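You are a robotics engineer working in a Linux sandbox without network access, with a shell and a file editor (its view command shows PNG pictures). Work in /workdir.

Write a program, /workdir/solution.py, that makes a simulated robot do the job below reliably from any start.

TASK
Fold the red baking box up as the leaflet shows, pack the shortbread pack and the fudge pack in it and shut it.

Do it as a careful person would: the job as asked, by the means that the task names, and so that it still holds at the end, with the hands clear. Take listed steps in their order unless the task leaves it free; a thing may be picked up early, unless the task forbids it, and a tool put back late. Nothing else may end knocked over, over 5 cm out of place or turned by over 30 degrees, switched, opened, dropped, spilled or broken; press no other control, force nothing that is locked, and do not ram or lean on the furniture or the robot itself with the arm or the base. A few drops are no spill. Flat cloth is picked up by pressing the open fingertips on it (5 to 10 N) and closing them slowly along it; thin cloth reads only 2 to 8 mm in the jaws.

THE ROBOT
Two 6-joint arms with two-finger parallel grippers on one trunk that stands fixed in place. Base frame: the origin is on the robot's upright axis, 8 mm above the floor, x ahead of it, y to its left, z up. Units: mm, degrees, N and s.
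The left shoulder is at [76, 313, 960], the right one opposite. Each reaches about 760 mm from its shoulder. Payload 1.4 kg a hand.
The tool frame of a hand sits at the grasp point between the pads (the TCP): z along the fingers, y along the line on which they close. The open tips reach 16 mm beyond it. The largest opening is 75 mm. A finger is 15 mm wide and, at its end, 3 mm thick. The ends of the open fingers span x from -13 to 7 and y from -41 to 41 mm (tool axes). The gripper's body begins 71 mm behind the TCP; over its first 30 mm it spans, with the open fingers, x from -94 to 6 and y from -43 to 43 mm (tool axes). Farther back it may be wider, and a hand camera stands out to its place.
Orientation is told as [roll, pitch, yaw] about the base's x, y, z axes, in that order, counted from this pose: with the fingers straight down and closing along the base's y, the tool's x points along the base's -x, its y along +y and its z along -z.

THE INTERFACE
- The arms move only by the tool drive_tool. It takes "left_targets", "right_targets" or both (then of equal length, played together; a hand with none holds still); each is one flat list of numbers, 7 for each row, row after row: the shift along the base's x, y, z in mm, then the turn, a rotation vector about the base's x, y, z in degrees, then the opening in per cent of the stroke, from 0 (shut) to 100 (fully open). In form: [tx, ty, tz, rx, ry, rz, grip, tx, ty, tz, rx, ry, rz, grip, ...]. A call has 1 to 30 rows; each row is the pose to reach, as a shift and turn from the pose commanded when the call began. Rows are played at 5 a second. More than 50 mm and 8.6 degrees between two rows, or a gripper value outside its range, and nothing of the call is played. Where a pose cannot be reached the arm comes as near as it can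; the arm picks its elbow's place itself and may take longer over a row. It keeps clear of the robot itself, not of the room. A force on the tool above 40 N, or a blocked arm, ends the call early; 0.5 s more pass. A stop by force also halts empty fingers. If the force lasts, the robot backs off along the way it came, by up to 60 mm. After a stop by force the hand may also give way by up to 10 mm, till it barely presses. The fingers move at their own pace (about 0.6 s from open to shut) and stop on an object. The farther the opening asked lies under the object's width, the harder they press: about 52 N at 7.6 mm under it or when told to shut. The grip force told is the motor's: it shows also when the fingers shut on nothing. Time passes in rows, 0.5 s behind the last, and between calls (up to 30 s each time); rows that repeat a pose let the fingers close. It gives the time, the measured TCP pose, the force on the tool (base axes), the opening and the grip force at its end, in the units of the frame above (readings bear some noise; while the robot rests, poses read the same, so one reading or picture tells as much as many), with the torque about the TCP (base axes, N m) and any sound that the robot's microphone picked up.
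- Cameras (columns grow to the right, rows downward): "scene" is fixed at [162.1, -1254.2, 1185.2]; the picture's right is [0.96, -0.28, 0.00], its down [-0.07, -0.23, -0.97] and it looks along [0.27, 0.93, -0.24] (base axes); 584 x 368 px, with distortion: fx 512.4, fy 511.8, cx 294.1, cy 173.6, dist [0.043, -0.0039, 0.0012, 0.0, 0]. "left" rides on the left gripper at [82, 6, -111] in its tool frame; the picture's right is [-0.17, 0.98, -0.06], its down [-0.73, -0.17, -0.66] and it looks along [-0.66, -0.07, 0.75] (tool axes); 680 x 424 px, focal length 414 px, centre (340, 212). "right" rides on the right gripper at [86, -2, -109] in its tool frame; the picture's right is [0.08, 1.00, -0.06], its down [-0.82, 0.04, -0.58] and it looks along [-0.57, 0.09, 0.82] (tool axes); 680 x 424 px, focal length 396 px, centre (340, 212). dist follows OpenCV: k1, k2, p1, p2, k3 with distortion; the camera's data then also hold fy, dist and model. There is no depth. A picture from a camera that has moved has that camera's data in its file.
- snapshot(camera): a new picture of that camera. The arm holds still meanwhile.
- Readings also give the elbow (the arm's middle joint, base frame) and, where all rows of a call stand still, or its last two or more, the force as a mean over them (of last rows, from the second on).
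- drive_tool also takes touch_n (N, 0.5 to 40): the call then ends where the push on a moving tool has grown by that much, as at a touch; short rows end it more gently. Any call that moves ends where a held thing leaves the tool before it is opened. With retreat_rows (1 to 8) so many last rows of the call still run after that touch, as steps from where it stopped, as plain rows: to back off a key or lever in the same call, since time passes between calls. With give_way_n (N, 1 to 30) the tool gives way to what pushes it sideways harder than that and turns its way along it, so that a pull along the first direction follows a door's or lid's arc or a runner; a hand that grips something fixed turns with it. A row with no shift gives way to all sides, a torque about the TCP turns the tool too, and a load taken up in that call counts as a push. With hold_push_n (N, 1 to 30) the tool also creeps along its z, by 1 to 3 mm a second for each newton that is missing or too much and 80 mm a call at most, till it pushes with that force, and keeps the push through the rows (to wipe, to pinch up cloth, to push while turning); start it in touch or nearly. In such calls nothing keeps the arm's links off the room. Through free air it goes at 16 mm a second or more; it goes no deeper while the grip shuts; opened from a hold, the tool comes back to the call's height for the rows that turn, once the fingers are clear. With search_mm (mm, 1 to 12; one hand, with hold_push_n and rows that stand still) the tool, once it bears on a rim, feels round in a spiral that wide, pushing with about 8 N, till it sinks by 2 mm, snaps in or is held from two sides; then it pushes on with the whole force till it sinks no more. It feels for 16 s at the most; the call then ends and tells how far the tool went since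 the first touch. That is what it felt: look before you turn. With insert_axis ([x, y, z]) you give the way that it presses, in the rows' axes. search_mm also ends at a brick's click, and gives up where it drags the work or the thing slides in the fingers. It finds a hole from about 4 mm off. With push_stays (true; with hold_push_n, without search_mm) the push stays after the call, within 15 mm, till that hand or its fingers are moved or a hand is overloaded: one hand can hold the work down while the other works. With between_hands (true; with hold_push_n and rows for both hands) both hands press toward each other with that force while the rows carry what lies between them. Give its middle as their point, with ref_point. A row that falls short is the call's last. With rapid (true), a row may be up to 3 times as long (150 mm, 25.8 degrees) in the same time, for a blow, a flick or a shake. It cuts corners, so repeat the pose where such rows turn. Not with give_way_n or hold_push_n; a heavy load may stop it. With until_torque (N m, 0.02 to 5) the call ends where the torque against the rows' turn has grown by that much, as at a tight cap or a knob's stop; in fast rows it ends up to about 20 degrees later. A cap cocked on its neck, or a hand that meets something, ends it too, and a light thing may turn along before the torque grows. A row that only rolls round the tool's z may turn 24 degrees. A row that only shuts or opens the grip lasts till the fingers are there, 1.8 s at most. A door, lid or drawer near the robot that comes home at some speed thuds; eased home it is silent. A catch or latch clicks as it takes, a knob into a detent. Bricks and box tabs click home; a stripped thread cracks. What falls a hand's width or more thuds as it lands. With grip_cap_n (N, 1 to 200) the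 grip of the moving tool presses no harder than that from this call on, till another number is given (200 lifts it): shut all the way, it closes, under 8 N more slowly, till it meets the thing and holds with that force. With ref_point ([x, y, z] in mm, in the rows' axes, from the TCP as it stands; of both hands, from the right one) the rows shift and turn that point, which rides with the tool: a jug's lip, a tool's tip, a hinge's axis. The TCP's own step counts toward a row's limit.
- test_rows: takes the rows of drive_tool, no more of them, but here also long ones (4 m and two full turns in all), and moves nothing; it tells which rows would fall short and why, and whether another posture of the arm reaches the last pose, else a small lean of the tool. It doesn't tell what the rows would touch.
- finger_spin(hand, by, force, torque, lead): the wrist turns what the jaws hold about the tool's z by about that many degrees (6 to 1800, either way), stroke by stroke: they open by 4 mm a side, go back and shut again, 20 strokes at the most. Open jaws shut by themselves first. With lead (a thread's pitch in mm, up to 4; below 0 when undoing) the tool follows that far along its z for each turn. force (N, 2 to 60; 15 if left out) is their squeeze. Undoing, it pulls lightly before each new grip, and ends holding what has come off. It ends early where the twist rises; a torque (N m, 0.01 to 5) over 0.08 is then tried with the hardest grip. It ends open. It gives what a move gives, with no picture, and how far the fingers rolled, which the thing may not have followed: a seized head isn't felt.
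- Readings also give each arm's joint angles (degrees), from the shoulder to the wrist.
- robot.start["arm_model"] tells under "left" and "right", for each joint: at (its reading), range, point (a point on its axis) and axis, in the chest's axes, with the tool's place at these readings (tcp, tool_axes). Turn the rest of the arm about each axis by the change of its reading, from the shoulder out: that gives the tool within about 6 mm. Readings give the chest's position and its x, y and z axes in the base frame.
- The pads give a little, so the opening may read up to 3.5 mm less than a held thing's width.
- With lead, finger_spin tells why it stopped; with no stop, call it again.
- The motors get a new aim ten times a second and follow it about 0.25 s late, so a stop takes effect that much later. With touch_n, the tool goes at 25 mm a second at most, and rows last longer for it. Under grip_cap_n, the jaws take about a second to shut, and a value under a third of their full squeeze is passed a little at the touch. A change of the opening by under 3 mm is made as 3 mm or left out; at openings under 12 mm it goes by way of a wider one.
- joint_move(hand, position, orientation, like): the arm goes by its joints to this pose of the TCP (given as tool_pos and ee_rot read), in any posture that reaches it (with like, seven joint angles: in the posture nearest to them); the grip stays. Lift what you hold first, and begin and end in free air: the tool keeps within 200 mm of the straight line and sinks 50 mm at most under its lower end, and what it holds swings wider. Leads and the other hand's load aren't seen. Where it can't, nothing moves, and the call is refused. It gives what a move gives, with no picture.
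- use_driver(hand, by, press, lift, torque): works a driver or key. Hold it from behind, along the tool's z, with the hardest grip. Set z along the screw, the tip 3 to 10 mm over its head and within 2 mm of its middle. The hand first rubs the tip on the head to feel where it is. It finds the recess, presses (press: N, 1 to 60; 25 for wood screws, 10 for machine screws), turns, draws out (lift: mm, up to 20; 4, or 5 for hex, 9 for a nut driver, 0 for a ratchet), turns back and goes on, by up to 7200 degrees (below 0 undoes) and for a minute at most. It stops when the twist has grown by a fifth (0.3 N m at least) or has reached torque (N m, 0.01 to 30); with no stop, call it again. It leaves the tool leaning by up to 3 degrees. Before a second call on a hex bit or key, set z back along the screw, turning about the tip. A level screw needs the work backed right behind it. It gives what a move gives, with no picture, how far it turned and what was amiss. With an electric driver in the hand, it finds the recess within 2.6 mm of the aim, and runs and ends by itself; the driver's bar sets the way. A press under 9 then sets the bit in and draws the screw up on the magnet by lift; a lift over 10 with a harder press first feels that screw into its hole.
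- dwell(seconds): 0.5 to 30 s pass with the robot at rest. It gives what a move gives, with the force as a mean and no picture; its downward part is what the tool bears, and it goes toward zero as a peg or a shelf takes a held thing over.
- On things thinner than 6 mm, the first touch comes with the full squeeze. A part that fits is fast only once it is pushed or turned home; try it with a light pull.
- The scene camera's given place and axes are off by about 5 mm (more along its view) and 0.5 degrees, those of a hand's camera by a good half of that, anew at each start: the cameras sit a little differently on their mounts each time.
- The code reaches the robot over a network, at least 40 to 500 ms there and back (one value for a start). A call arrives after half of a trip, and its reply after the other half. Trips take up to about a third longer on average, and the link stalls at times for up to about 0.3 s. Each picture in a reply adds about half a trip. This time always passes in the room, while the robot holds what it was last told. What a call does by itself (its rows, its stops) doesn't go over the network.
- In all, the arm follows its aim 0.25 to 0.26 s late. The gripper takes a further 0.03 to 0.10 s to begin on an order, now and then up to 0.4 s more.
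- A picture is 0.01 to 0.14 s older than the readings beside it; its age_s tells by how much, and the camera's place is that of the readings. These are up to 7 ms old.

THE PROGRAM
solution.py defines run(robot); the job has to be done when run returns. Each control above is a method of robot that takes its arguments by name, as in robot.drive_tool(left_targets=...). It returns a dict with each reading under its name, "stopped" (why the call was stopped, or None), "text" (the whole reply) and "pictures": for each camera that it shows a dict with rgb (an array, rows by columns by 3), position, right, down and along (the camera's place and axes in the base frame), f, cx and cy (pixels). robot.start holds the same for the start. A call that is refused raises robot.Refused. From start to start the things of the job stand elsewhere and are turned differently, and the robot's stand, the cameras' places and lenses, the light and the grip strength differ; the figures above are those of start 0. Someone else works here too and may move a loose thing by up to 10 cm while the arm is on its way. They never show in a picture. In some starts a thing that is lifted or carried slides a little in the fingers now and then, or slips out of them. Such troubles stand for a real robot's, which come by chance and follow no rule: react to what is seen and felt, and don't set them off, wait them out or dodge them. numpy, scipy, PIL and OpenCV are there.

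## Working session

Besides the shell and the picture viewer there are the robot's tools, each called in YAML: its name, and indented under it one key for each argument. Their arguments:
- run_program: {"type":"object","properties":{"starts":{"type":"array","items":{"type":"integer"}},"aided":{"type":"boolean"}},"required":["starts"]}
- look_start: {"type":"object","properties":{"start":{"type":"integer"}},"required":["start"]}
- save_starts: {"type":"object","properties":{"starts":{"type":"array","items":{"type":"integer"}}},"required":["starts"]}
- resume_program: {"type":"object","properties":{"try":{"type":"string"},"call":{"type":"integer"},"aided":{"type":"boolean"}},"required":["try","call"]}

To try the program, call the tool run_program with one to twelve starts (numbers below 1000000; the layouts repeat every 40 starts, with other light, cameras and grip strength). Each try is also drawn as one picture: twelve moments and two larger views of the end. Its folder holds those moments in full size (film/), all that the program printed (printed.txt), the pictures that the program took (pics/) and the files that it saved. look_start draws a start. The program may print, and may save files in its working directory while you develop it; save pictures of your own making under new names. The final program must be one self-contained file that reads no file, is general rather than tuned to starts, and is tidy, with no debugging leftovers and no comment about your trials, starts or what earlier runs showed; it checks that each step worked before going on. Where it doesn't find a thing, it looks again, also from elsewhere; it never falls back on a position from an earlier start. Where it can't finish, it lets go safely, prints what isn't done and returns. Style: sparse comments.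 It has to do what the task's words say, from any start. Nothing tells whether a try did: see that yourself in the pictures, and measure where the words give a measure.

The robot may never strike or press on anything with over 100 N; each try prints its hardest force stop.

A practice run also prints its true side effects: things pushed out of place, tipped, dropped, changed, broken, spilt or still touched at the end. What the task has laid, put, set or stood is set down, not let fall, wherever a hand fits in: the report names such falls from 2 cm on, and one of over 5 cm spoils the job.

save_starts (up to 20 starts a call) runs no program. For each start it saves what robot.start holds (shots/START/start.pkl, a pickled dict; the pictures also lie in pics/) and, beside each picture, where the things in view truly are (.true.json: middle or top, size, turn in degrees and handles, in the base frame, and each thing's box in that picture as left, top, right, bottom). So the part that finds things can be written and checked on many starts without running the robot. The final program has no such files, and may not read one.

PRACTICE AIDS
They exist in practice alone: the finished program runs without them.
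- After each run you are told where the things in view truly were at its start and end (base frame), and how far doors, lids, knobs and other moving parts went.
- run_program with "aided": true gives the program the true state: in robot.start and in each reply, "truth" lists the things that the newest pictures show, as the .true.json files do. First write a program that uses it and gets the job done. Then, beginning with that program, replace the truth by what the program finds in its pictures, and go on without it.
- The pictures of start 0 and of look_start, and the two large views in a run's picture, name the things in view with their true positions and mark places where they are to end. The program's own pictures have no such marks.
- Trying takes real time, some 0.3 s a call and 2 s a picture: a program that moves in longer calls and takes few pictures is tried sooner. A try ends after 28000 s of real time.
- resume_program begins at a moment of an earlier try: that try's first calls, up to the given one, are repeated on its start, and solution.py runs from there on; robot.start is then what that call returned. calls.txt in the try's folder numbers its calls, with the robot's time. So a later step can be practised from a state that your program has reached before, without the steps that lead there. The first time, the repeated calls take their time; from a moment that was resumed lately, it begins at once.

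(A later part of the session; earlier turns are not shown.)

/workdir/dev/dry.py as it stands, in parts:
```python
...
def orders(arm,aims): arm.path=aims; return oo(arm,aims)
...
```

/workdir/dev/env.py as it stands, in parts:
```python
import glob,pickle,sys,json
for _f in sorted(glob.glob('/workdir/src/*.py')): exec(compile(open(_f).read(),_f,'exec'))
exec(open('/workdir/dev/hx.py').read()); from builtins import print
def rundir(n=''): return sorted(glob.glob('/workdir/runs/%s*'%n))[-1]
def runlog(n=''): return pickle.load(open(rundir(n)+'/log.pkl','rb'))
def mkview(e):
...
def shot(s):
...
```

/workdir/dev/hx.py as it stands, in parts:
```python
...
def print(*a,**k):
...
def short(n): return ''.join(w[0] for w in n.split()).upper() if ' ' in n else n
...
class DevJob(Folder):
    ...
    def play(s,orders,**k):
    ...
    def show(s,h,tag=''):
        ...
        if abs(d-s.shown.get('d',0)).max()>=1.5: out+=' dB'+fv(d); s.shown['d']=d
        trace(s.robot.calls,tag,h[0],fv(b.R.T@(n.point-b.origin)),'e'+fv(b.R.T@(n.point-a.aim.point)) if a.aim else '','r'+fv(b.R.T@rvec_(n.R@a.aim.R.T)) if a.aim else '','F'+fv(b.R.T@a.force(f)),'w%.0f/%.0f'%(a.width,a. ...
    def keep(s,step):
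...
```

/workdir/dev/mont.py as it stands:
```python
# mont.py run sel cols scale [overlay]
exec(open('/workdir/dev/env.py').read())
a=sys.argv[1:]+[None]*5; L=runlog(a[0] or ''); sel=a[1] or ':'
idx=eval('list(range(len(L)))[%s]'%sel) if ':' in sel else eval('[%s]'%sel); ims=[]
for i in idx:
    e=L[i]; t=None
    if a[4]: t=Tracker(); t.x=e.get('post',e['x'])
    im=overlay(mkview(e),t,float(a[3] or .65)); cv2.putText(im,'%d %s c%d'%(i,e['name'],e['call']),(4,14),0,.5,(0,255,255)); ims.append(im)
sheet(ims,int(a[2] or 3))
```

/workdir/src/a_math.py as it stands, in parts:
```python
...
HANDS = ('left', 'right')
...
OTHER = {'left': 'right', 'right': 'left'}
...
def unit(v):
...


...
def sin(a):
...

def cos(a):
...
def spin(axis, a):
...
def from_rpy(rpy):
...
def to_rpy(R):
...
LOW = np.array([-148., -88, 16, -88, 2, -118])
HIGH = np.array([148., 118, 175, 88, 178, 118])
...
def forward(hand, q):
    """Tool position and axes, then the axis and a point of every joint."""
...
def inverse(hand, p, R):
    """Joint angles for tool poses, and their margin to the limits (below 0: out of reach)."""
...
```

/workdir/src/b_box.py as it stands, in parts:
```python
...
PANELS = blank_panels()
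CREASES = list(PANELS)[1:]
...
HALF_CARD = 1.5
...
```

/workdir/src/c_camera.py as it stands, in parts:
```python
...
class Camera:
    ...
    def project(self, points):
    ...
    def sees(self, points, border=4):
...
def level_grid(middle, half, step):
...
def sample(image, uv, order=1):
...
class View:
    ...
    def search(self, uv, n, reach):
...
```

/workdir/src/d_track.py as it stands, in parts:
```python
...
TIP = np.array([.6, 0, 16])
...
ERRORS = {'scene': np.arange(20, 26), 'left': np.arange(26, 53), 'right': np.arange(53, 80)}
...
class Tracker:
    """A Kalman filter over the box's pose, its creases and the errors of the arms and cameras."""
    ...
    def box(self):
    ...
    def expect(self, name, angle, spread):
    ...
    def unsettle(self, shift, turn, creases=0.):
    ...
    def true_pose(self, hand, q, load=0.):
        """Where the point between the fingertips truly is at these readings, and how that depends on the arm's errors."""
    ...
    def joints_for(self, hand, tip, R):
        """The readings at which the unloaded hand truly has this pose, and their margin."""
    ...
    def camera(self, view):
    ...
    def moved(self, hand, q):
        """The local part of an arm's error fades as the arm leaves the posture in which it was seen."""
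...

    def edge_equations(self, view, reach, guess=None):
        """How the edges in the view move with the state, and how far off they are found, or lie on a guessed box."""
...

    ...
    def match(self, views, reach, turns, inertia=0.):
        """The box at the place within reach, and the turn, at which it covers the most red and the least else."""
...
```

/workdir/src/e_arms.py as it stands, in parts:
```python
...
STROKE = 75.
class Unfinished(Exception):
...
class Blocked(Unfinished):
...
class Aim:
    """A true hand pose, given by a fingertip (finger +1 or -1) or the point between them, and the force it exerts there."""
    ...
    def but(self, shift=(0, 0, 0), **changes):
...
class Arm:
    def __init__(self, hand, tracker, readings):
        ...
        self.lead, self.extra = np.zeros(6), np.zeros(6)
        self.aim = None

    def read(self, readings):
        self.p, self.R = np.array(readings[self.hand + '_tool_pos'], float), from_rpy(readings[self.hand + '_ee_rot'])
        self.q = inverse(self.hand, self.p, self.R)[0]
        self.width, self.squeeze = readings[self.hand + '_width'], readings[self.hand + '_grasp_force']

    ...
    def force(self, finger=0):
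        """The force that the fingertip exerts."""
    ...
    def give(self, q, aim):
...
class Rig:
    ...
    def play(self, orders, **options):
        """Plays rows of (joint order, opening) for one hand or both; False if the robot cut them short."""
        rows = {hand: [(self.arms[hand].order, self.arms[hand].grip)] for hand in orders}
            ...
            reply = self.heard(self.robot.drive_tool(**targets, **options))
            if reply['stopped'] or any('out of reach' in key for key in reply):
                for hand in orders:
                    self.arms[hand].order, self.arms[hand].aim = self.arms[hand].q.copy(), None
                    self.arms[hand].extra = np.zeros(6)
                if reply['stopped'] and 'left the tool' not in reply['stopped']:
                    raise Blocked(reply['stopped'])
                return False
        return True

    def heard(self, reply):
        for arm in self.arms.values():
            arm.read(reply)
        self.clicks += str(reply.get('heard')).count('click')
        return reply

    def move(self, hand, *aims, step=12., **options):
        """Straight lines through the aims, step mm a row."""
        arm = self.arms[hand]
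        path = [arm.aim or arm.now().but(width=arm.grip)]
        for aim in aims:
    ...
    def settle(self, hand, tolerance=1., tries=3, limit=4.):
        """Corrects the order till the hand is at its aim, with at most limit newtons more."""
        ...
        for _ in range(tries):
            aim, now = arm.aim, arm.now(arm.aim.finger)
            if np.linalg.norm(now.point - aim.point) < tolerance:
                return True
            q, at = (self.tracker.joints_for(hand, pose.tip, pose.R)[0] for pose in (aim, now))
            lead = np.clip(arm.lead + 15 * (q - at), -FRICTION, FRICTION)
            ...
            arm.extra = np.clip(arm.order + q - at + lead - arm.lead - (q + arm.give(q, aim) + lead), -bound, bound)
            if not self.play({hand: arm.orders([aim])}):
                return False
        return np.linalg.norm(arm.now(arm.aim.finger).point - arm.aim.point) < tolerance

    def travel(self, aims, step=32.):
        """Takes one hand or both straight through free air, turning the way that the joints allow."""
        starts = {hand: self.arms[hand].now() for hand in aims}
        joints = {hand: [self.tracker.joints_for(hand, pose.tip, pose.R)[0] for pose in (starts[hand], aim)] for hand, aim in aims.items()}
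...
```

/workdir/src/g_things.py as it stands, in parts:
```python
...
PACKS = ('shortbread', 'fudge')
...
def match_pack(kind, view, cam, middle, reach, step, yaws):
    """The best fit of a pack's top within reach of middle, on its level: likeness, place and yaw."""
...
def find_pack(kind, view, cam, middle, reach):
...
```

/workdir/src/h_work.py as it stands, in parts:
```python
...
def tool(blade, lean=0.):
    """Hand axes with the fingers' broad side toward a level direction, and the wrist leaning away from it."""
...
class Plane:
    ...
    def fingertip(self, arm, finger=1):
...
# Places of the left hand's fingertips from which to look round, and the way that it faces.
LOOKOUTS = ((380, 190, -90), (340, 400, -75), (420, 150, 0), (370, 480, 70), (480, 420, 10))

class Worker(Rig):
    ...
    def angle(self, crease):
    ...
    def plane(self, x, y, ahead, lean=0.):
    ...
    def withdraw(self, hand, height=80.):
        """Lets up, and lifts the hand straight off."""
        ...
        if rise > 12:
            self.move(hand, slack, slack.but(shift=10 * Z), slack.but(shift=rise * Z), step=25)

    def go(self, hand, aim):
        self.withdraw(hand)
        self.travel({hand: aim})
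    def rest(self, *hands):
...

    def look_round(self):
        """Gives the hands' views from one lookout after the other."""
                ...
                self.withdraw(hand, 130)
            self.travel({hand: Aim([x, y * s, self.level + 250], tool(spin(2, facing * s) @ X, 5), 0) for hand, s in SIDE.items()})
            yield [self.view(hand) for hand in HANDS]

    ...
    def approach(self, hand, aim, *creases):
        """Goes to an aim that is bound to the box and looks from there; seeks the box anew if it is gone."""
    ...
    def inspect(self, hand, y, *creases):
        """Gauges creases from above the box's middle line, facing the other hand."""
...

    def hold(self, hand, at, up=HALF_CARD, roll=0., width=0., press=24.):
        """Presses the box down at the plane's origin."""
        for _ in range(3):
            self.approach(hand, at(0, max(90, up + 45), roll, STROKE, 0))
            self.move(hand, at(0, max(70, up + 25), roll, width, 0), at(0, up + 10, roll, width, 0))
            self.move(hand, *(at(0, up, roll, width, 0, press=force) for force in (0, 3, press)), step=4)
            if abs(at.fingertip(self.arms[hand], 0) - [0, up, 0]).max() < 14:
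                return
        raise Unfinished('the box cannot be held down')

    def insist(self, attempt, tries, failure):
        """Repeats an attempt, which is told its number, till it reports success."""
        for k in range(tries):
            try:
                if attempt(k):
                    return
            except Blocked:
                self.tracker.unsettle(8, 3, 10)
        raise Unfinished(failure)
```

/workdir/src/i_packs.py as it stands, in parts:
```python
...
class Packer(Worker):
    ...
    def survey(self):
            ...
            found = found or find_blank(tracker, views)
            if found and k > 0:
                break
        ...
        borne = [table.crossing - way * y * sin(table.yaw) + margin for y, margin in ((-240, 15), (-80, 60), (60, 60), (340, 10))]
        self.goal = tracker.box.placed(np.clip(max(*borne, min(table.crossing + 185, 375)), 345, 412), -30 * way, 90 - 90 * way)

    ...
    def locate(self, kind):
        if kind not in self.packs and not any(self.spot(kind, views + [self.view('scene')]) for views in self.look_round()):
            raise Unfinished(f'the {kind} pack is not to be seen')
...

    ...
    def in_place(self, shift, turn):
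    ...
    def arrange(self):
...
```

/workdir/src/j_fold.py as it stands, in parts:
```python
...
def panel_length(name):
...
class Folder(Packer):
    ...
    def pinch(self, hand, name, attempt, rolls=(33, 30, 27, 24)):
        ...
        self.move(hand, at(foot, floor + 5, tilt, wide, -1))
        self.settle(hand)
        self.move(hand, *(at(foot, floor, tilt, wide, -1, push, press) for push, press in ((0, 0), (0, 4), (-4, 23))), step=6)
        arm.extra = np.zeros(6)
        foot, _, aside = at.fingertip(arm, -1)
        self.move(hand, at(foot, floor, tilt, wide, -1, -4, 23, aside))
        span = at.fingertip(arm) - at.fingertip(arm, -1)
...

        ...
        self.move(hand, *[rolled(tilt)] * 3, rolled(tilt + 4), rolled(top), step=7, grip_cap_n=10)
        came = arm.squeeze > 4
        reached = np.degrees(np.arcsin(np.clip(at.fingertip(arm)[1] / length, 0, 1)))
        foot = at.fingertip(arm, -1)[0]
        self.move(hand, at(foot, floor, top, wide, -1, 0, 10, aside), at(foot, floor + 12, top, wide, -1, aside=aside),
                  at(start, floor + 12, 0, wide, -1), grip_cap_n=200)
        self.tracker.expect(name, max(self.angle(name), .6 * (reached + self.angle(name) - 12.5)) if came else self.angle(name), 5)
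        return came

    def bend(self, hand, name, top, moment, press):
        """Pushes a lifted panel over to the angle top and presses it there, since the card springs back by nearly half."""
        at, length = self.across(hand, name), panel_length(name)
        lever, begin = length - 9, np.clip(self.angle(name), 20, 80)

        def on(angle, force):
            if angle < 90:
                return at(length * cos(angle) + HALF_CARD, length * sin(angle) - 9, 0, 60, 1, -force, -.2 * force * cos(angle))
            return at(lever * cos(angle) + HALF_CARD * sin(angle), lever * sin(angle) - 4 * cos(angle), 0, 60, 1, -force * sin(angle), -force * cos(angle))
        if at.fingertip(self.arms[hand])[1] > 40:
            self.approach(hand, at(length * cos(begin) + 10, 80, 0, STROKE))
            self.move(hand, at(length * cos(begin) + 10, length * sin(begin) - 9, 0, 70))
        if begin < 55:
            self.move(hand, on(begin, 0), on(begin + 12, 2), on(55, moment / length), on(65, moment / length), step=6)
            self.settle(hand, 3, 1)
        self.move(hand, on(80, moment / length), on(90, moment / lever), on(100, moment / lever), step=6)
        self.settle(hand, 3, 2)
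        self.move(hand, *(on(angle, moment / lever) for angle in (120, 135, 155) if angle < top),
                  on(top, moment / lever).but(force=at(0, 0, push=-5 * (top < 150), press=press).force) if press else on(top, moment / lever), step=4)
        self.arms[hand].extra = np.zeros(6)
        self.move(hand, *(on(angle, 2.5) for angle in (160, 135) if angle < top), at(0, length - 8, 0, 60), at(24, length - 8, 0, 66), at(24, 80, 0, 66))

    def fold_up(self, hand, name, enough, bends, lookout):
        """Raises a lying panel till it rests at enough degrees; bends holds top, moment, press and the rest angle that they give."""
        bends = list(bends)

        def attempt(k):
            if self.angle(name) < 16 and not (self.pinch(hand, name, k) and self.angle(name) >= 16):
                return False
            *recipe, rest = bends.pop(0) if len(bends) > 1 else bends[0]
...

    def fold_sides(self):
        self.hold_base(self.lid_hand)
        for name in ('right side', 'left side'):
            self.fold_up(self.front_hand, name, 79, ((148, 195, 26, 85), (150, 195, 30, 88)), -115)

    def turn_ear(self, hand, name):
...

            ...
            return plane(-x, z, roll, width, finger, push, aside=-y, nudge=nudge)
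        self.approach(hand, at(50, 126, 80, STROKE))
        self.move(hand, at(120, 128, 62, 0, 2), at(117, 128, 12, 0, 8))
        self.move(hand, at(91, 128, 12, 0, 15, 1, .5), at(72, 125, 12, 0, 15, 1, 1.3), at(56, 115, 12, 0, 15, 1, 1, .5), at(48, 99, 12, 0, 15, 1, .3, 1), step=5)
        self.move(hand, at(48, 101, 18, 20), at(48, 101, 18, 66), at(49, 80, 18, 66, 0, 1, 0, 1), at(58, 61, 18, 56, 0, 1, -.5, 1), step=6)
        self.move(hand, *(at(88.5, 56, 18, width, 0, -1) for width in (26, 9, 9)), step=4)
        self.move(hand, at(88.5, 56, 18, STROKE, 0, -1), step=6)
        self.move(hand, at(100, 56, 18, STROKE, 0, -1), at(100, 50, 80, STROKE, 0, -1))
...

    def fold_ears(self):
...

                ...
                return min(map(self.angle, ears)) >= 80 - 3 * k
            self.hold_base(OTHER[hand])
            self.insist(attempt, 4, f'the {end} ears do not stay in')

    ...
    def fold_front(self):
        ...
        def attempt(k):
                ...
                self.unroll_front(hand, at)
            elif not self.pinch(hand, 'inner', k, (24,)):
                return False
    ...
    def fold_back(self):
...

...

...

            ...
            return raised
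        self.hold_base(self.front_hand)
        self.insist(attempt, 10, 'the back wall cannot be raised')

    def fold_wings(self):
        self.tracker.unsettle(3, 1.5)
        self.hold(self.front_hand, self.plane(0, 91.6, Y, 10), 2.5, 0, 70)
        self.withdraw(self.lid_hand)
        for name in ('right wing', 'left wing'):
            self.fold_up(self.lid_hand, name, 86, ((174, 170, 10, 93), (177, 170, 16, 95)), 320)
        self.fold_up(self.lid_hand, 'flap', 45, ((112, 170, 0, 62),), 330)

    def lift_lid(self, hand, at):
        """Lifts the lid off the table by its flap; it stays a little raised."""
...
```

```bash
cd /workdir && awk '$1>=86 && $1<=112 && $1!=">>"' runs/070_start51/trace.txt | cut -c1-130; echo; awk '$1>=218 && $1<=246 && $1!=">>"' runs/070_start46/trace.txt | grep -v "look\|settle\|travel" | cut -c1-150; sed -n 100,104p runs/070_start51/calls.txt | cut -c1-300
```

```text
86 travel:705 r (-64 -50 80) e(-0 0 -0) r(-0 0 0) F(0 0 -1) w74/0 
87 look#18 r pinch:1304  (-5 3 -0 -0)
88 pinch:1305 r (-67 -53 10) e(-3 -3 -2) r(-1 0 0) F(-0 0 1) w74/0 
89 look#19 r pinch:1306  (-5 4 1 -0)
90 pinch:1309 r (-64 -52 5) e(0 -2 -2) r(-0 0 -0) F(-0 0 2) w74/0 
91 settle:689 r (-64 -50 9) e(0 0 2) r(0 -0 0) F(-1 0 2) w74/0 
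92 settle:689 r (-64 -50 8) e(0 0 0) r(-0 0 -0) F(-0 0 1) w74/0 
93 pinch:1311 r (-65 -53 4) e(-1 -3 1) r(-0 1 0) F(4 0 -21) w74/0 
94 pinch:1314 r (-65 -53 4) e(1 -0 2) r(0 0 -0) F(4 0 -24) w74/0 
95 pinch:1322 r (-72 -50 9) e(-7 3 6) r(-0 -1 -0) F(4 0 -22) w39/0 
96 pinch:1326 r (-63 -50 15) e(1 0 -0) r(0 -0 -0) F(-0 -0 1) w74/0 
97 pinch:1305 r (-65 -51 13) e(-1 -1 0) r(-0 0 0) F(-0 -0 0) w74/0 
98 look#20 r pinch:1306  (-5 4 1 -0)
99 pinch:1309 r (-65 -52 5) e(-1 -2 -3) r(-0 0 -0) F(-1 0 2) w74/0 
100 settle:689 r (-62 -49 8) e(2 1 0) r(-0 0 0) F(-0 0 2) w74/0 
101 settle:689 r (-63 -49 8) e(1 1 1) r(1 -0 0) F(-1 -0 2) w74/0 
102 settle:689 r (-65 -52 8) e(-1 -2 -0) r(-0 0 -0) F(-0 0 1) w74/0 
103 pinch:1311 r (-105 -53 2)   F(-0 -0 5) w74/0 
104 pinch:1314 r (-104 -53 2)   F(-0 -0 -1) w74/0 
105 pinch:1322 r (-105 -54 2)   F(0 0 1) w68/6 
106 pinch:1326 r (-84 -53 3) e(-20 -3 -12) r(0 4 1) F(1 -1 9) w74/0  dB(-4 4 1 1)
107 withdraw:899 r (-88 -65 53) e(-24 -15 -25) r(-2 4 1) F(-1 -0 21) w74/0 
108 travel:705 r (-129 -69 53)   F(-0 -0 -4) w74/0 
109 look#21 r pinch:1304  (-5 3 1 0)
110 pinch:1305 r (-132 -70 50)   F(0 0 4) w74/0 
111 look#22 r pinch:1306  (-5 3 1 0)
112 pinch:1309 r (-131 -69 51)   F(0 0 4) w74/0 

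221 pinch:1305 r (-3 -123 12) e(-3 -2 -1) r(-0 0 -0) F(-0 0 -0) w74/0  dB(12 4 -2 -0)
223 pinch:1309 r (-2 -121 6) e(-2 -0 -1) r(-0 0 0) F(-0 -0 1) w74/0 
227 pinch:1311 r (-1 -119 2) e(-1 2 -1) r(-0 0 0) F(-1 3 -19) w74/0 
228 pinch:1314 r (-1 -120 2) e(0 -0 -0) r(-0 -0 0) F(-1 4 -22) w74/0 
229 pinch:1322 r (-0 -120 4) e(1 -1 1) r(2 0 0) F(0 3 -22) w45/0 
230 pinch:1326 r (-2 -121 13) e(-2 -0 -2) r(-0 0 0) F(-0 -0 0) w74/0 
231 pinch:1305 r (-0 -122 13) e(-0 -1 0) r(-0 0 -0) F(0 0 -0) w74/0 
233 pinch:1309 r (-1 -122 6) e(-1 -1 -1) r(-0 -0 0) F(-0 -0 1) w74/0 
237 pinch:1311 r (-1 -120 1) e(-1 1 -1) r(-1 -0 1) F(-1 3 -18) w74/0 
238 pinch:1314 r (0 -119 3) e(1 0 -0) r(-1 -0 1) F(-0 3 -21) w74/0 
239 pinch:1322 r (-0 -124 4) e(0 -4 1) r(0 1 0) F(0 5 -23) w61/9  inner=16 rim=17
240 pinch:1326 r (-1 -123 13) e(-1 -2 -1) r(-1 0 0) F(0 0 0) w74/0  inner=0 rim=2
241 raise_front:1424 r (-2 -208 29) e(-2 -1 -1) r(-0 0 0) F(0 0 1) w0/42 
242 raise_front:1425 r (1 -188 1) e(1 -6 1) r(-1 -0 -0) F(-0 4 -3) w0/42 
243 raise_front:1426 r (1 -73 84) e(1 9 3) r(2 0 0) F(0 0 -1) w0/42  rim=4 inner=3
100 182.2 s drive_tool
101 183.2 s drive_tool
102 184.3 s drive_tool
103 186.4 s drive_tool
104 187.4 s drive_tool
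```

```bash
cd /workdir && export OMP_NUM_THREADS=1 && python3 dev/mont.py 070_start44 "0,1,3,5" 2 .7
```

```text
(no output)
```

View /workdir/dev/a.png

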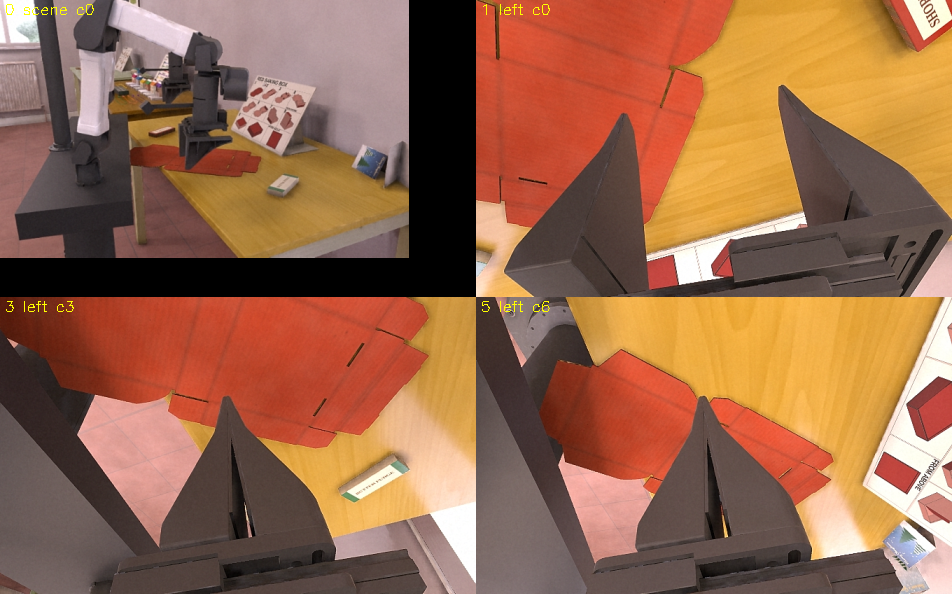

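```bash
cd /workdir && export OMP_NUM_THREADS=1 && cat > dev/t.py <<'E'
exec(open('/workdir/dev/env.py').read())
L=runlog('070_start44'); t=Tracker(); t.x=L[-1]['x']
T=L[-1]['truth']['shortbread pack']; print(T['centre'],T['yaw'],t.x[2])
for i,e in enumerate(L):
    v=mkview(e); cam=t.camera(v)[0]; c=np.array([*T['centre'][:2],t.x[2]+18.5])
    if cam.sees(c): 
        print(i,e['name'],cam.project(c),match_pack('shortbread',v,cam,c,30,4.,np.arange(0,180,7.5)),match_pack('shortbread',v,cam,np.array([480,0,c[2]]),(320,800),4.,np.arange(0,180,7.5)),find_pack('shortbread',v,cam,c,30))
L=runlog('070_start51'); e=L[20]; t.x=e['post']; print(t.x[ERRORS['right']],t.x[ERRORS['right']][6:12].round(2).tolist())
class R: start=shot(11)[0]
g=Folder(R); g.tracker.x=t.x; a=g.arms['right']; a.q=e['q']; a.order=a.q
at=g.across('right','left side'); aim=at(-22.3,2.6,-3.1,74,-1,-4,23)
q=a.orders([aim])[0][0]; print(a.q,q); 
for qq in (a.q,q):
    p,Rr,ax,pts=forward('right',qq); print(p,Rr[:,2],pts[2:5].ravel())
E
python3 dev/t.py; python3 dev/mont.py 070_start44 "13,16,19" 3 .55
```

```text
[322.0, 466.0, 747.0] -140.0 744.4390708644048
0 scene [232.8 184.3] (np.float64(0.3231884391028209), array([314. , 454. , 762.9]), np.float64(37.5)) (np.float64(0.45434334771799306), array([364. ,  -4. , 762.9]), np.float64(82.5)) (np.float64(0.30301334555090786), array([313. , 451. , 762.9]), np.float64(36.5))
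4 right [344.7 357.1] (np.float64(0.14968542717946715), array([322. , 450. , 762.9]), np.float64(82.5)) (np.float64(0.3547059791264858), array([800. , 108. , 762.9]), np.float64(37.5)) (np.float64(0.0), array([322. , 452. , 762.9]), np.float64(79.5))
6 right [411.6 385.6] (np.float64(1.1741726739199428e-16), array([338. , 438. , 762.9]), np.float64(97.5)) (np.float64(0.3127225348195188), array([684. , 252. , 762.9]), np.float64(82.5)) (np.float64(0.0), array([338. , 438. , 762.9]), 0.0)
8 right [349.6 349.7] (np.float64(0.2190683797221954), array([330. , 458. , 762.9]), np.float64(75.0)) (np.float64(0.3377068469912715), array([772. ,  36. , 762.9]), np.float64(7.5)) (np.float64(0.0), array([330. , 458. , 762.9]), np.float64(77.0))
9 scene [232.8 184.3] (np.float64(0.322324053931594), array([314. , 450. , 762.9]), np.float64(37.5)) (np.float64(0.42880093946605685), array([596. , 800. , 762.9]), np.float64(75.0)) (np.float64(0.30242143848498637), array([313. , 450. , 762.9]), np.float64(36.5))
11 right [413.7 389.1] (np.float64(9.21481804179905e-17), array([306. , 490. , 762.9]), np.float64(15.0)) (np.float64(0.3560325964802892), array([792. , 452. , 762.9]), np.float64(75.0)) (np.float64(0.0), array([306. , 490. , 762.9]), 0.0)
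12 scene [232.8 184.3] (np.float64(0.319362688326124), array([314. , 454. , 762.9]), np.float64(37.5)) (np.float64(0.40964481646812534), array([168. , 308. , 762.9]), np.float64(97.5)) (np.float64(0.29981605129937305), array([313. , 451. , 762.9]), np.float64(36.5))
15 scene [232.8 184.3] (np.float64(0.3203571722424917), array([314. , 450. , 762.9]), np.float64(37.5)) (np.float64(0.41114280870668807), array([168. , 308. , 762.9]), np.float64(97.5)) (np.float64(0.30079629264344343), array([313. , 450. , 762.9]), np.float64(36.5))
18 scene [232.8 184.3] (np.float64(0.3168395053174854), array([314. , 454. , 762.9]), np.float64(37.5)) (np.float64(0.41213631394423095), array([168. , 308. , 762.9]), np.float64(97.5)) (np.float64(0.29702371285366663), array([313. , 451. , 762.9]), np.float64(36.5))
21 scene [232.8 184.3] (np.float64(0.32383335358659093), array([314. , 454. , 762.9]), np.float64(37.5)) (np.float64(0.3900139919585739), array([ 172. , -396. ,  762.9]), np.float64(90.0)) (np.float64(0.30374664127660006), array([313. , 452. , 762.9]), np.float64(35.5))
[-0.2  0.   0.1 -3.3 -0.7 -4.4  0.   0.   0.   0.7  1.   0.5 -0.2 -0.8 -0.  -7.6  0.5  1.4  0.2 -0.1 -0.1  0.   0.1 -0.   0.1 -0.   0.4] [0.03, 0.03, 0.04, 0.71, 0.96, 0.5]
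[ 47.8  19.7 135.6  16.7  84.2 -38.2] [ 47.4  26.9 138.5  13.1  82.6 -37.6]
[ 245.8 -110.2  766.4] [ 0.   0.2 -1. ] [ 133.2 -219.3 1208.6  238.6 -103.  1011.1  245.6  -95.4  937.8]
[ 219.8 -133.9  730.1] [-0.1  0.1 -1. ] [ 154.4 -197.3 1195.4  235.3 -109.2  973.3  236.6 -107.8  899.3]
```

View /workdir/dev/a.png

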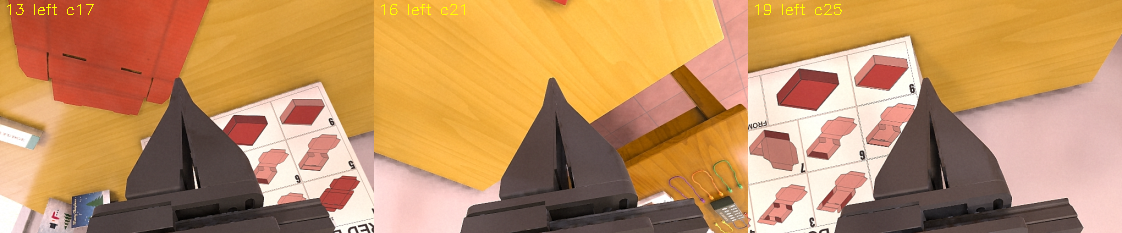

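```bash
cd /workdir && export OMP_NUM_THREADS=1 && cat > dev/t.py <<'E'
exec(open('/workdir/dev/env.py').read())
P=[];LF=[]
for s in range(40):
    st,T=shot(s)
    for k in PACKS:
        if k+' pack' in T: P.append(T[k+' pack']['centre'][:2])
    for k,t in T.items():
        if 'leaflet' in k: LF.append((round(t['centre'][0]),round(t['centre'][1]),s))
    if s==0: print({k:v for k,v in T.items() if 'leaflet' in k})
P=np.array(P); print(len(P)); print(sorted([(int(x),int(abs(y))) for x,y in P])); print(sorted(LF)[:8])
st,T=shot(0); pic=st['pictures']['left']; c0=Camera(pic); p0,R0=np.array(st['left_tool_pos']),from_rpy(st['left_ee_rot'])
L=runlog('070_start44'); v=mkview(L[16]); hid=v.hidden
G=level_grid([450,330,760],(300,400),25).reshape(-1,3)
t=Tracker(); C=[]
for x in range(250,560,50):
  for y in range(100,700,60):
    for f in range(-150,151,30):
      for lean in (0,-10):
        a=Aim([x,y,742+270],tool(spin(2,f)@X,lean),0)
        if t.joints_for('left',a.tip,a.R)[1]<10: continue
        p=a.tip-a.R@TIP; cam=Camera(pic,p+a.R@R0.T@(c0.eye-p0),a.R@R0.T@c0.axes)
        def ok(G):
            uv=cam.project(G); return cam.sees(G,45)&(sample(hid,uv,0)==0)&(unit(cam.eye-G)[:,2]>.6)
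        C.append(((x,y,f,lean),ok(G)|ok(G*[1,-1,1])))
w=np.exp(-np.linalg.norm(G[:,None,:2]-np.abs(P),axis=2)**2/2/50**2).sum(1); w/=w.sum()
for k in range(7):
    b=max(C,key=lambda c:(w*c[1]).sum()); print(b[0],round((w*b[1]).sum(),3)); w=w*np.where(b[1],.08,1)
E
python3 dev/t.py
```

```text
{}
80
[(230, 519), (269, 324), (298, 301), (301, 526), (310, 280), (319, 560), (322, 466), (326, 438), (332, 407), (337, 292), (349, 531), (352, 476), (352, 558), (357, 423), (376, 364), (378, 462), (388, 254), (393, 477), (395, 384), (413, 555), (419, 684), (421, 622), (422, 306), (423, 441), (427, 222), (430, 373), (431, 252), (431, 373), (431, 444), (433, 533), (435, 493), (440, 348), (440, 538), (445, 401), (449, 380), (450, 400), (467, 453), (473, 370), (475, 563), (477, 231), (479, 289), (482, 416), (483, 385), (485, 279), (486, 479), (498, 425), (504, 311), (505, 435), (512, 355), (518, 302), (526, 402), (534, 357), (535, 393), (538, 323), (539, 513), (554, 484), (558, 357), (558, 388), (560, 392), (569, 476), (570, 185), (572, 162), (577, 216), (595, 271), (611, 232), (613, 307), (615, 259), (631, 303), (636, 230), (643, 223), (651, 366), (654, 296), (656, 270), (666, 241), (668, 286), (674, 435), (680, 261), (683, 332), (693, 124), (704, 253)]
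[(650, -171, 11), (730, 217, 10)]Traceback (most recent call last):
  File "/workdir/dev/t.py", line 27, in <module>
    b=max(C,key=lambda c:(w*c[1]).sum()); print(b[0],round((w*b[1]).sum(),3)); w=w*np.where(b[1],.08,1)
ValueError: max() iterable argument is empty
```

```bash
cd /workdir && export OMP_NUM_THREADS=1 && sed -i 's/for lean in (0,-10):/for lean,h in ((0,200),(5,240),(-8,180),(15,280)):/; s/742+270/742+h/; s/\[1\]<10: continue/[1]<7: continue/' dev/t.py && python3 dev/t.py | tail -7; python3 - <<'E'
exec(open('/workdir/dev/env.py').read())
t=Tracker()
for x,y,f in LOOKOUTS:
    a=Aim([x,y,742+250],tool(spin(2,f)@X,5),0); print(t.joints_for('left',a.tip,a.R))
E
```

```text
(350, 220, 60, 5) 0.659
(250, 460, -30, 5) 0.254
(400, 340, 60, 5) 0.084
(450, 160, 60, -8) 0.049
(250, 160, 60, 5) 0.016
(400, 400, 60, 15) 0.01
(450, 280, 0, 15) 0.006
(array([ 23.2,  17.4,  77.8,  82.9,  85. , -66.7]), np.float64(5.065750478798051))
(array([-14. ,   6.2,  91.5,  82.5,  85.2, -89. ]), np.float64(5.476246538753742))
(array([21. , 34.8, 52.3, 88.2, 91.5, 20.9]), np.float64(-0.22802699440173058))
(array([-32.7,  24.7,  67.7,  83.6,  93.5,  37.2]), np.float64(4.3834576374103165))
(array([-15.5,  56.9,  13.5, 104.6,  89.7,  -5.5]), np.float64(-16.810166511788495))
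```

```bash
cd /workdir && cat > dev/ed.py <<'E'
import glob
def sub(old,new,count=1):
    hits=[f for f in sorted(glob.glob('/workdir/src/*.py'))+['/workdir/dev/hx.py'] if old in open(f).read()]
    assert len(hits)==1,(hits,old[:80])
    s=open(hits[0]).read(); assert count==0 or s.count(old)==count,(s.count(old),old[:80])
    open(hits[0],'w').write(s.replace(old,new))
def redef(new):
    """replace the method/function with the same name as the first def in new"""
    import re
    m=re.match(r'\n*( *)def (\w+)\(',new); ind,name=m.groups(); new=new.strip('\n')+'\n'
    hits=[f for f in sorted(glob.glob('/workdir/src/*.py')) if re.search(r'^%sdef %s\('%(ind,name),open(f).read(),re.M)]
    assert len(hits)==1,(hits,name)
    L=open(hits[0]).read().split('\n'); idx=[i for i,l in enumerate(L) if l.startswith('%sdef %s('%(ind,name))]; assert len(idx)==1,name
    i=idx[0]; j=i+1
    while j<len(L) and (not L[j].strip() or L[j].startswith(ind+' ')): j+=1
    while not L[j-1].strip(): j-=1
    open(hits[0],'w').write('\n'.join(L[:i]+new.rstrip('\n').split('\n')+L[j:]))
def drop(name,ind='    '):
    redef('%sdef %s():\n%s    @@'%(ind,name,ind)); sub('%sdef %s():\n%s    @@\n\n'%(ind,name,ind)+'\n'*(not ind),'')
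E
cat > dev/t.py <<'E'
exec(open('/workdir/dev/ed.py').read())
sub("LOOKOUTS = ((380, 190, -90), (340, 400, -75), (420, 150, 0), (370, 480, 70), (480, 420, 10))",
    "LOOKOUTS = ((380, 190, -90), (340, 400, -75), (260, 460, -30), (350, 220, 60), (400, 340, 60), (420, 180, 40), (260, 170, 60))")
sub("def look_round(self):","def look_round(self, first=0):")
sub("in LOOKOUTS:","in LOOKOUTS[first:] + LOOKOUTS[:first]:")
sub("self.level + 250]","self.level + 235]")
sub("for views in self.look_round()):","for views in self.look_round(2)):")
sub("if found and k > 0:","if found and k > 2:")
sub("np.clip(max(*borne, min(table.crossing + 185, 375)), 345, 412)","np.clip(max(borne), 380, 412)")
sub('''    def edge_equations(self''','''    def touch(self, hand, q, load, point, height):
        """Takes in that this point of the hand lies at a height above the base."""
        box, (tip, _, slope) = self.box, self.true_pose(hand, q, load)
        row = np.zeros(len(self.x))
        row[ERRORS[hand]] = np.r_[np.radians(np.cross(point - tip, Z)), Z] @ slope
        row[:6] = -np.r_[Z, np.radians(np.cross(point - box.origin, Z))]
        miss, spread = height - (point - box.origin) @ box.R[:, 2], row @ self.P @ row + .5
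        if miss ** 2 < 12 * spread + 4:
            gain = self.P @ row / spread
            self.x, self.P = self.x + gain * miss, self.P - np.outer(gain, gain) * spread

    def edge_equations(self''')
sub('''            if reply['stopped'] or any('out of reach' in key for key in reply):
                for hand in orders:
                    self.arms[hand].order, self.arms[hand].aim = self.arms[hand].q.copy(), None
                    self.arms[hand].extra = np.zeros(6)
                if reply['stopped'] and 'left the tool' not in reply['stopped']:
                    raise Blocked(reply['stopped'])
                return False
        return True
''','''            if reply['stopped'] or any('out of reach' in key for key in reply):
                slipped = 'left the tool' in str(reply['stopped'])
                for hand in orders if slipped else HANDS:
                    self.arms[hand].halt()
                if not slipped:
                    raise Blocked(reply['stopped'] or 'a pose is out of reach')
                return False
        return True

    def realign(self, hand):
        """After a halt the commanded pose is known only roughly; an absolute move in free air sets it anew."""
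        arm = self.arms[hand]
        arm.order, arm.halted = np.clip(arm.q, LOW + 2, HIGH - 2), False
        p, R, _, _ = forward(hand, arm.order)
        try:
            self.heard(self.robot.joint_move(hand=hand, position=p.tolist(), orientation=to_rpy(R).tolist(), like=arm.posture))
        except self.robot.Refused:
            arm.halt()
''')
sub('''False if the robot cut them short.''','''False if a squeezed thing slipped out.''')
sub('''        self.aim = None

    def read(self, readings):''','''        self.aim, self.halted = None, False

    def halt(self):
        self.order, self.lead, self.extra = self.q.copy(), np.zeros(6), np.zeros(6)
        self.aim, self.halted = None, True

    def read(self, readings):''')
sub('''        self.q = inverse(self.hand, self.p, self.R)[0]
''','''        self.q, self.posture = inverse(self.hand, self.p, self.R)[0], list(readings[self.hand + '_joint angles'])
''')
sub('''            aim, now = arm.aim, arm.now(arm.aim.finger)
            if np.linalg.norm(now.point - aim.point) < tolerance:
                return True
''','''            aim = arm.aim or arm.now()
            now = arm.now(aim.finger)
            if np.linalg.norm(now.point - aim.point) < tolerance:
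                return
''')
sub('''            if not self.play({hand: arm.orders([aim])}):
                return False
        return np.linalg.norm(arm.now(arm.aim.finger).point - arm.aim.point) < tolerance
''','''            self.play({hand: arm.orders([aim])})

    def feel(self, hand, finger, height):
        arm = self.arms[hand]
        self.tracker.moved(hand, arm.q)
        self.tracker.touch(hand, arm.q, arm.load, arm.now(finger).point, height)
''')
sub('''slack.but(shift=rise * Z), step=25)
''','''slack.but(shift=rise * Z), step=25)
        if arm.halted:
            self.realign(hand)
''')
redef('''
    def hold(self, hand, at, up=HALF_CARD, roll=0., width=0., press=24.):
        """Presses the box down at the plane's origin, unless the hand does so already."""
        arm = self.arms[hand]
        for k in range(4):
            if arm.aim and arm.aim.force[2] < -press / 2 and abs(at.fingertip(arm, 0) - [0, up, 0]).max() < 16:
                return
            if not k:
                self.rest(OTHER[hand])
            self.tracker.unsettle(3, 1.5)
            self.approach(hand, at(0, max(90, up + 45), roll, STROKE, 0))
            self.move(hand, at(0, max(70, up + 25), roll, width, 0), at(0, up + 10, roll, width, 0))
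            for forces in ((0, 3, 7), (press,)):
                self.move(hand, *(at(0, up, roll, width, 0, press=force) for force in forces), step=4)
                if up < 5:
                    self.feel(hand, 0, up)
        raise Unfinished('the box cannot be held down')
''')
redef('''
    def insist(self, attempt, tries, failure):
        """Repeats an attempt, which is told its number, till it reports success."""
        blocked = False
        for k in range(tries):
            try:
                for hand in HANDS * blocked:
                    self.withdraw(hand)
                blocked = False
                if attempt(k):
                    return
            except Blocked:
                blocked = True
                self.tracker.unsettle(8, 3, 10)
        raise Unfinished(failure)
''')
redef('''
    def hold_base(self, hand, press=24.):
        y, facing, roll = (72, -Y, 28) if hand == self.lid_hand else (-20, Y, 20)
        if self.angle('left back ear') > 45:
            y = min(y, 42)
        for _ in range(3):
            self.hold(hand, self.plane(-15, y, facing), roll=roll, press=press)
            if self.in_place(22, 7):
                return
            self.rest(*HANDS)
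            self.arrange()
        raise Unfinished('the box does not stay in its place')
''')
redef('''
    def fold_sides(self):
        for name in ('right side', 'left side'):
            self.fold_up(self.front_hand, name, 83, ((152, 195, 23, 86), (156, 195, 28, 88)), -115, lambda: self.hold_base(self.lid_hand))
''')
redef('''
    def fold_up(self, hand, name, enough, bends, lookout, hold):
        """Raises a lying panel till it rests at enough degrees; bends holds top, moment, press and the rest angle that they give."""
        done = []

        def attempt(k):
            hold()
            if self.angle(name) < 15 and not self.pinch(hand, name, k):
                return False
            *recipe, rest = bends[min(len(done), len(bends) - 1)]
            self.bend(hand, name, *recipe)
            ears = [ear for ear in CREASES if PANELS[ear][0] == name]
            for crease in (name, *ears):
                self.tracker.expect(crease, rest if crease == name else -24, 10)
            self.inspect(hand, lookout, name)
            if self.angle(name) > rest - 25:
                done.append(k)
            return self.angle(name) > enough - 1.5 * (len(done) - 1)
        self.insist(attempt, 16, f'the {name} does not stand up')
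''')
redef('''
    def bend(self, hand, name, top, moment, press):
        """Pushes a lifted panel over to the angle top and presses it there, since the card springs back by nearly half.

        The trailing finger hooks over the free edge, so that the leading one cannot slide down the panel."""
        at, length = self.across(hand, name), panel_length(name)
        lever, begin = length - 10, np.clip(self.angle(name) - 4, 18, 80)

        def on(angle, force):
            width = np.interp(angle, (55, 90, 120), (60, 24, 13))
            if angle < 90:
                return at(length * cos(angle) + HALF_CARD, length * sin(angle) - 9, 0, width, 1, -force, -.2 * force * cos(angle))
            return at(lever * cos(angle) + HALF_CARD * sin(angle), lever * sin(angle) - 3 * cos(angle), 0, width, 1, -force * sin(angle), -force * cos(angle))
        if at.fingertip(self.arms[hand])[1] > 40:
            self.approach(hand, at(length * cos(begin) + 10, 80, 0, STROKE))
            self.move(hand, at(length * cos(begin) + 10, length * sin(begin) - 9, 0, 70))
        elif begin < 55:
            self.move(hand, at(length + 5, length * sin(begin) - 9, 0, 72), step=6)
        if begin < 55:
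            self.move(hand, on(begin, 0), on(begin + 12, 2), on(55, moment / length), on(65, moment / length), step=6)
            self.settle(hand, 3, 1)
        self.move(hand, *(on(angle, moment / lever * np.clip((angle - begin) / 60, 0, 1)) for angle in (80, 90, 100)), step=6)
        self.settle(hand, 3, 2, 2)
        self.move(hand, *(on(angle, moment / lever) for angle in (120, 135, 155) if angle < top), on(top, moment / lever), step=4)
        if press:
            self.move(hand, on(top, 0).but(force=at(0, 0, push=-14 * sin(top), press=press).force))
        self.arms[hand].extra = np.zeros(6)
        self.move(hand, *(on(angle, 2.5) for angle in (160, 135) if angle < top), at(0, length - 8, 0, 30), at(24, length - 8, 0, 60), at(24, 80, 0, 60))
''')
sub('''        self.move(hand, *(at(foot, floor, tilt, wide, -1, push, press) for push, press in ((0, 0), (0, 4), (-4, 23))), step=6)
        arm.extra = np.zeros(6)
''','''        self.move(hand, *(at(foot, floor, tilt, wide, -1, push, press) for push, press in ((0, 0), (0, 4), (-4, 23))), step=6)
        self.feel(hand, -at.leading, floor)
        arm.extra = np.zeros(6)
''')
sub('''        came = arm.squeeze > 4
        reached = np.degrees(np.arcsin(np.clip(at.fingertip(arm)[1] / length, 0, 1)))
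        foot = at''','''        came = arm.squeeze > 4
        foot = at''')
sub('''        self.tracker.expect(name, max(self.angle(name), .6 * (reached + self.angle(name) - 12.5)) if came else self.angle(name), 5)
''','''        self.tracker.expect(name, 19 if came else self.angle(name), 5)
''')
sub("        self.settle(hand)\n","        self.settle(hand, 2, 2, 0)\n")
sub('''        self.approach(hand, at(50, 126, 80, STROKE))
        self.move(hand, at(120, 128, 62, 0, 2), at(117, 128, 12, 0, 8))
        self.move(hand, at(91, 128, 12, 0, 15, 1, .5), at(72, 125, 12, 0, 15, 1, 1.3), at(56, 115, 12, 0, 15, 1, 1, .5), at(48, 99, 12, 0, 15, 1, .3, 1), step=5)
        self.move(hand, at(48, 101, 18, 20), at(48, 101, 18, 66), at(49, 80, 18, 66, 0, 1, 0, 1), at(58, 61, 18, 56, 0, 1, -.5, 1), step=6)
''','''        self.approach(hand, at(50, 126, 80, STROKE))
        self.move(hand, at(114, 62, 66, 0, 2), at(110, 62, 14, 0, 6))
        self.move(hand, at(106, 95, 12, 0, 8), at(92, 120, 12, 0, 15, 1, 1), at(74, 120, 12, 0, 15, 1, 1.5), at(61, 112, 12, 0, 15, 1, 1, .6),
                  at(56, 100, 12, 0, 15, 1, .3, 1), step=5)
        self.move(hand, at(58, 101, 18, 20), at(58, 101, 18, 62), at(56, 82, 18, 62, 0, 1, 0, 1), at(63, 66, 18, 52, 0, 1, -.5, 1), step=5)
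''')
sub("at(88.5, 56, 18, width, 0, -1)","at(88.5, 58, 18, width, 0, -1)")
sub('''            def attempt(k):
                for ear in ears:''','''            def attempt(k):
                self.hold_base(OTHER[hand], 18 if end == 'back' else 24)
                for ear in ears:''')
sub('''            self.hold_base(OTHER[hand])
            self.insist(attempt, 4''','''            self.insist(attempt, 5''')
sub('''        def attempt(k):
            if self.angle('front') > 12''','''        def attempt(k):
            self.hold_base(self.lid_hand)
            if self.angle('front') > 12''')
sub("self.pinch(hand, 'inner', k, (24,))","self.pinch(hand, 'inner', k, (30, 27, 24))")
sub('''        def attempt(k):
            if not self.pinch(hand, 'flap', k):''','''        def attempt(k):
            self.hold_base(self.front_hand)
            if not self.pinch(hand, 'flap', k):''')
sub('''        self.hold_base(self.front_hand)
        self.insist(attempt, 10, 'the back''','''        self.insist(attempt, 14, 'the back''')
redef('''
    def fold_wings(self):
        def hold():
            self.hold(self.front_hand, self.plane(0, 91.6, Y, 10), 2.5, 0, 70)
        self.withdraw(self.lid_hand)
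        for name in ('right wing', 'left wing'):
            self.fold_up(self.lid_hand, name, 86, ((174, 170, 10, 93), (177, 170, 16, 95)), 320, hold)
        self.fold_up(self.lid_hand, 'flap', 45, ((112, 170, 0, 62),), 330, hold)
''')
sub("""'w%.0f/%.0f'%(a.width,a.squeeze),out)""","""'|%.0f w%.0f/%.0f'%(np.linalg.norm(s.robot.last[h+'_contact_force']),a.width,a.squeeze),out)""")
E
python3 dev/t.py; grep -n "def fold_back" -A32 src/j_fold.py | tail -22
```

```text
231-            self.hold_base(self.front_hand)
232-            if not self.pinch(hand, 'flap', k):
233-                return False
234-            self.move(hand, at(-276, 30, 42))
235-            self.move(hand, at(-276, 4, 42), at(-274, .5, 42, press=2), at(-243, .5, 42, push=2, press=1), step=5)
236-            self.move(hand, under(5, 238), *map(under, (15, 30)))
237-            self.move(hand, *map(under, (45, 60, 75, 90, 103)), step=16)
238-            self.move(hand, *map(under, (85, 70, 55, 42)), under(42, 290), upon(55, 0, 285), step=20)
239-            self.tracker.expect('back', 32, 10)
240-            raised = not self.look(hand, 'back') or self.angle('back') > 12
241-            self.move(hand, upon(55, 0), *(upon(angle, .8) for angle in (45, 30, 15, 0)), upon(0, 10), step=16)
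242-            self.tracker.expect('back', 0, .5)
243-            self.tracker.expect('lid', 0, .5)
244-            return raised
245-        self.insist(attempt, 14, 'the back wall cannot be raised')
246-
247-    def fold_wings(self):
248-        def hold():
249-            self.hold(self.front_hand, self.plane(0, 91.6, Y, 10), 2.5, 0, 70)
250-        self.withdraw(self.lid_hand)
251-        for name in ('right wing', 'left wing'):
252-            self.fold_up(self.lid_hand, name, 86, ((174, 170, 10, 93), (177, 170, 16, 95)), 320, hold)
```

```bash
cd /workdir && export OMP_NUM_THREADS=1 && cat dev/dry.py | head -45
```

```text
exec(open('/workdir/dev/env.py').read())
import traceback,collections
from multiprocessing import Pool
E=pickle.load(open('/workdir/dev/edges.pkl','rb'))
TI=Table.__init__
class M:
    class Refused(Exception): pass
    def __init__(m,st): m.start=st; m.cur=dict(st,stopped=None); m.n=m.rows=0
    def drive_tool(m,**k):
        m.n+=1
        for h in HANDS:
            if h+'_targets' in k:
                p0=np.array(m.cur[h+'_tool_pos']); R0=from_rpy(m.cur[h+'_ee_rot']); rows=np.reshape(k[h+'_targets'],(-1,7)); m.rows+=len(rows); last=np.zeros(7)
                for r in rows:
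                    assert np.linalg.norm(r[:3]-last[:3])<50 and np.linalg.norm(rotvec(rot(r[3:6])@rot(last[3:6]).T))<8.6; last=r
                m.cur[h+'_tool_pos']=p0+r[:3]; m.cur[h+'_ee_rot']=to_rpy(rot(r[3:6])@R0); m.cur[h+"_width"]=r[6]*.75; m.cur[h+'_grasp_force']=8*(k.get('grip_cap_n')==10)
        return {k:v for k,v in m.cur.items() if k.startswith(('left_','right_')) or k=='stopped'}
on=Arm.now; oo=Arm.orders
Arm.now=lambda arm,finger=0: Aim(arm.aim.tip+arm.aim.R[:,1]*finger*arm.aim.width/2,arm.aim.R,arm.aim.width,finger) if arm.aim else on(arm,finger)
def orders(arm,aims): arm.path=aims; return oo(arm,aims)
Arm.orders=orders; Tracker.follow=lambda *a:1
class D(Folder):
    def view(s,*a): s.pics+=1
    def look(s,*a): s.pics+=1; return True
    def spot(s,kind,*a): s.packs[kind]=s.tp[kind]; return True
    def holds_pack(s,h): return abs(s.arms[h].grip-22)<.01
    def pick(s,kind): s.kind=kind; r=super().pick(kind); s.notes.append('%s%s'%(kind[0],r and (r[0][0],*r[1][1:]))); s.form=r and r[1]; return r
    def draw_near(s,p):
        super().draw_near(p); h=min(HANDS,key=lambda hand: np.linalg.norm(p.place-shoulder(hand))); s.tp[s.kind]=Pack(p.place+55*unit((shoulder(h)+[360,120*SIDE[h],0]-p.place)*[1,1,0]),p.yaw); s.notes.append('draw')
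    def set_down(s,h,aim): super().set_down(h,aim); b=unit(-aim.R[:,0]*[1,1,0]); s.tp[s.kind]=Pack(np.r_[(aim.point-b*s.form[3])[:2],s.level+20],atan2(b[1],b[0])); s.notes.append('>'+fv(aim.point[:2])*int(s.angle('front')<45))
    def slide(s,path,spots): super().slide(path,spots); s.notes.append('slide%s'%list(spots.values()))
    def play(s,orders,**k):
        f=[x for x in traceback.extract_stack() if '/src/' in x.filename and x.name not in('move','travel','go','approach','withdraw','settle')][-1]; tag='%s:%d'%(f.name,f.lineno)
        b=s.tracker.box; big=RADII>10.5; n=len(next(iter(orders.values())))
        for i in sorted({*range(0,n,2),n-1}):
            A={h:s.arms[h].path[i] if h in orders else s.arms[h].now() for h in HANDS}; B={h:hand_balls(h,A[h]) for h in HANDS}
            for h in orders:
                q,mg=s.tracker.joints_for(h,A[h].tip,A[h].R); o=orders[h][i][0]; j=np.minimum(q-LOW,HIGH-q).argmin()+1
                d={'trunk':(gap_to_trunk(B[h]),15),'hand':(gap_between(*B.values()),16),'table':((B[h][:,2]-RADII)[big].min()-s.level,8),'j%d'%j:(mg,3),'leaf':(gap_to_block(B[h],s.L['centre'],spin(2,s.L['yaw']),np.array(s.L['size'])/2),10),'order':(np.minimum(o-LOW,HIGH-o).min(),0)}
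                for kk,(v,lim) in d.items():
                    if v<lim: s.bad[tag+' '+kk]=min(s.bad.get(tag+' '+kk,99),v)
        return super().play(orders,**k)
def one(a):
    s,edge,steps=a; st,T=shot(s); g=D(M(st)); g.pics=0; g.L=T.get('leaflet',dict(centre=[2000,0,0],yaw=0,size=[1,1,1])); g.notes=[]; g.bad={}; o,yaw=truepose(T); g.tracker.x[PLACE]=o; g.tracker.x[YAW]=yaw
    g.tp={k:Pack(np.r_[T[k+' pack']['centre'][:2],o[2]+18.5],T[k+' pack']['yaw']) for k in PACKS}
```

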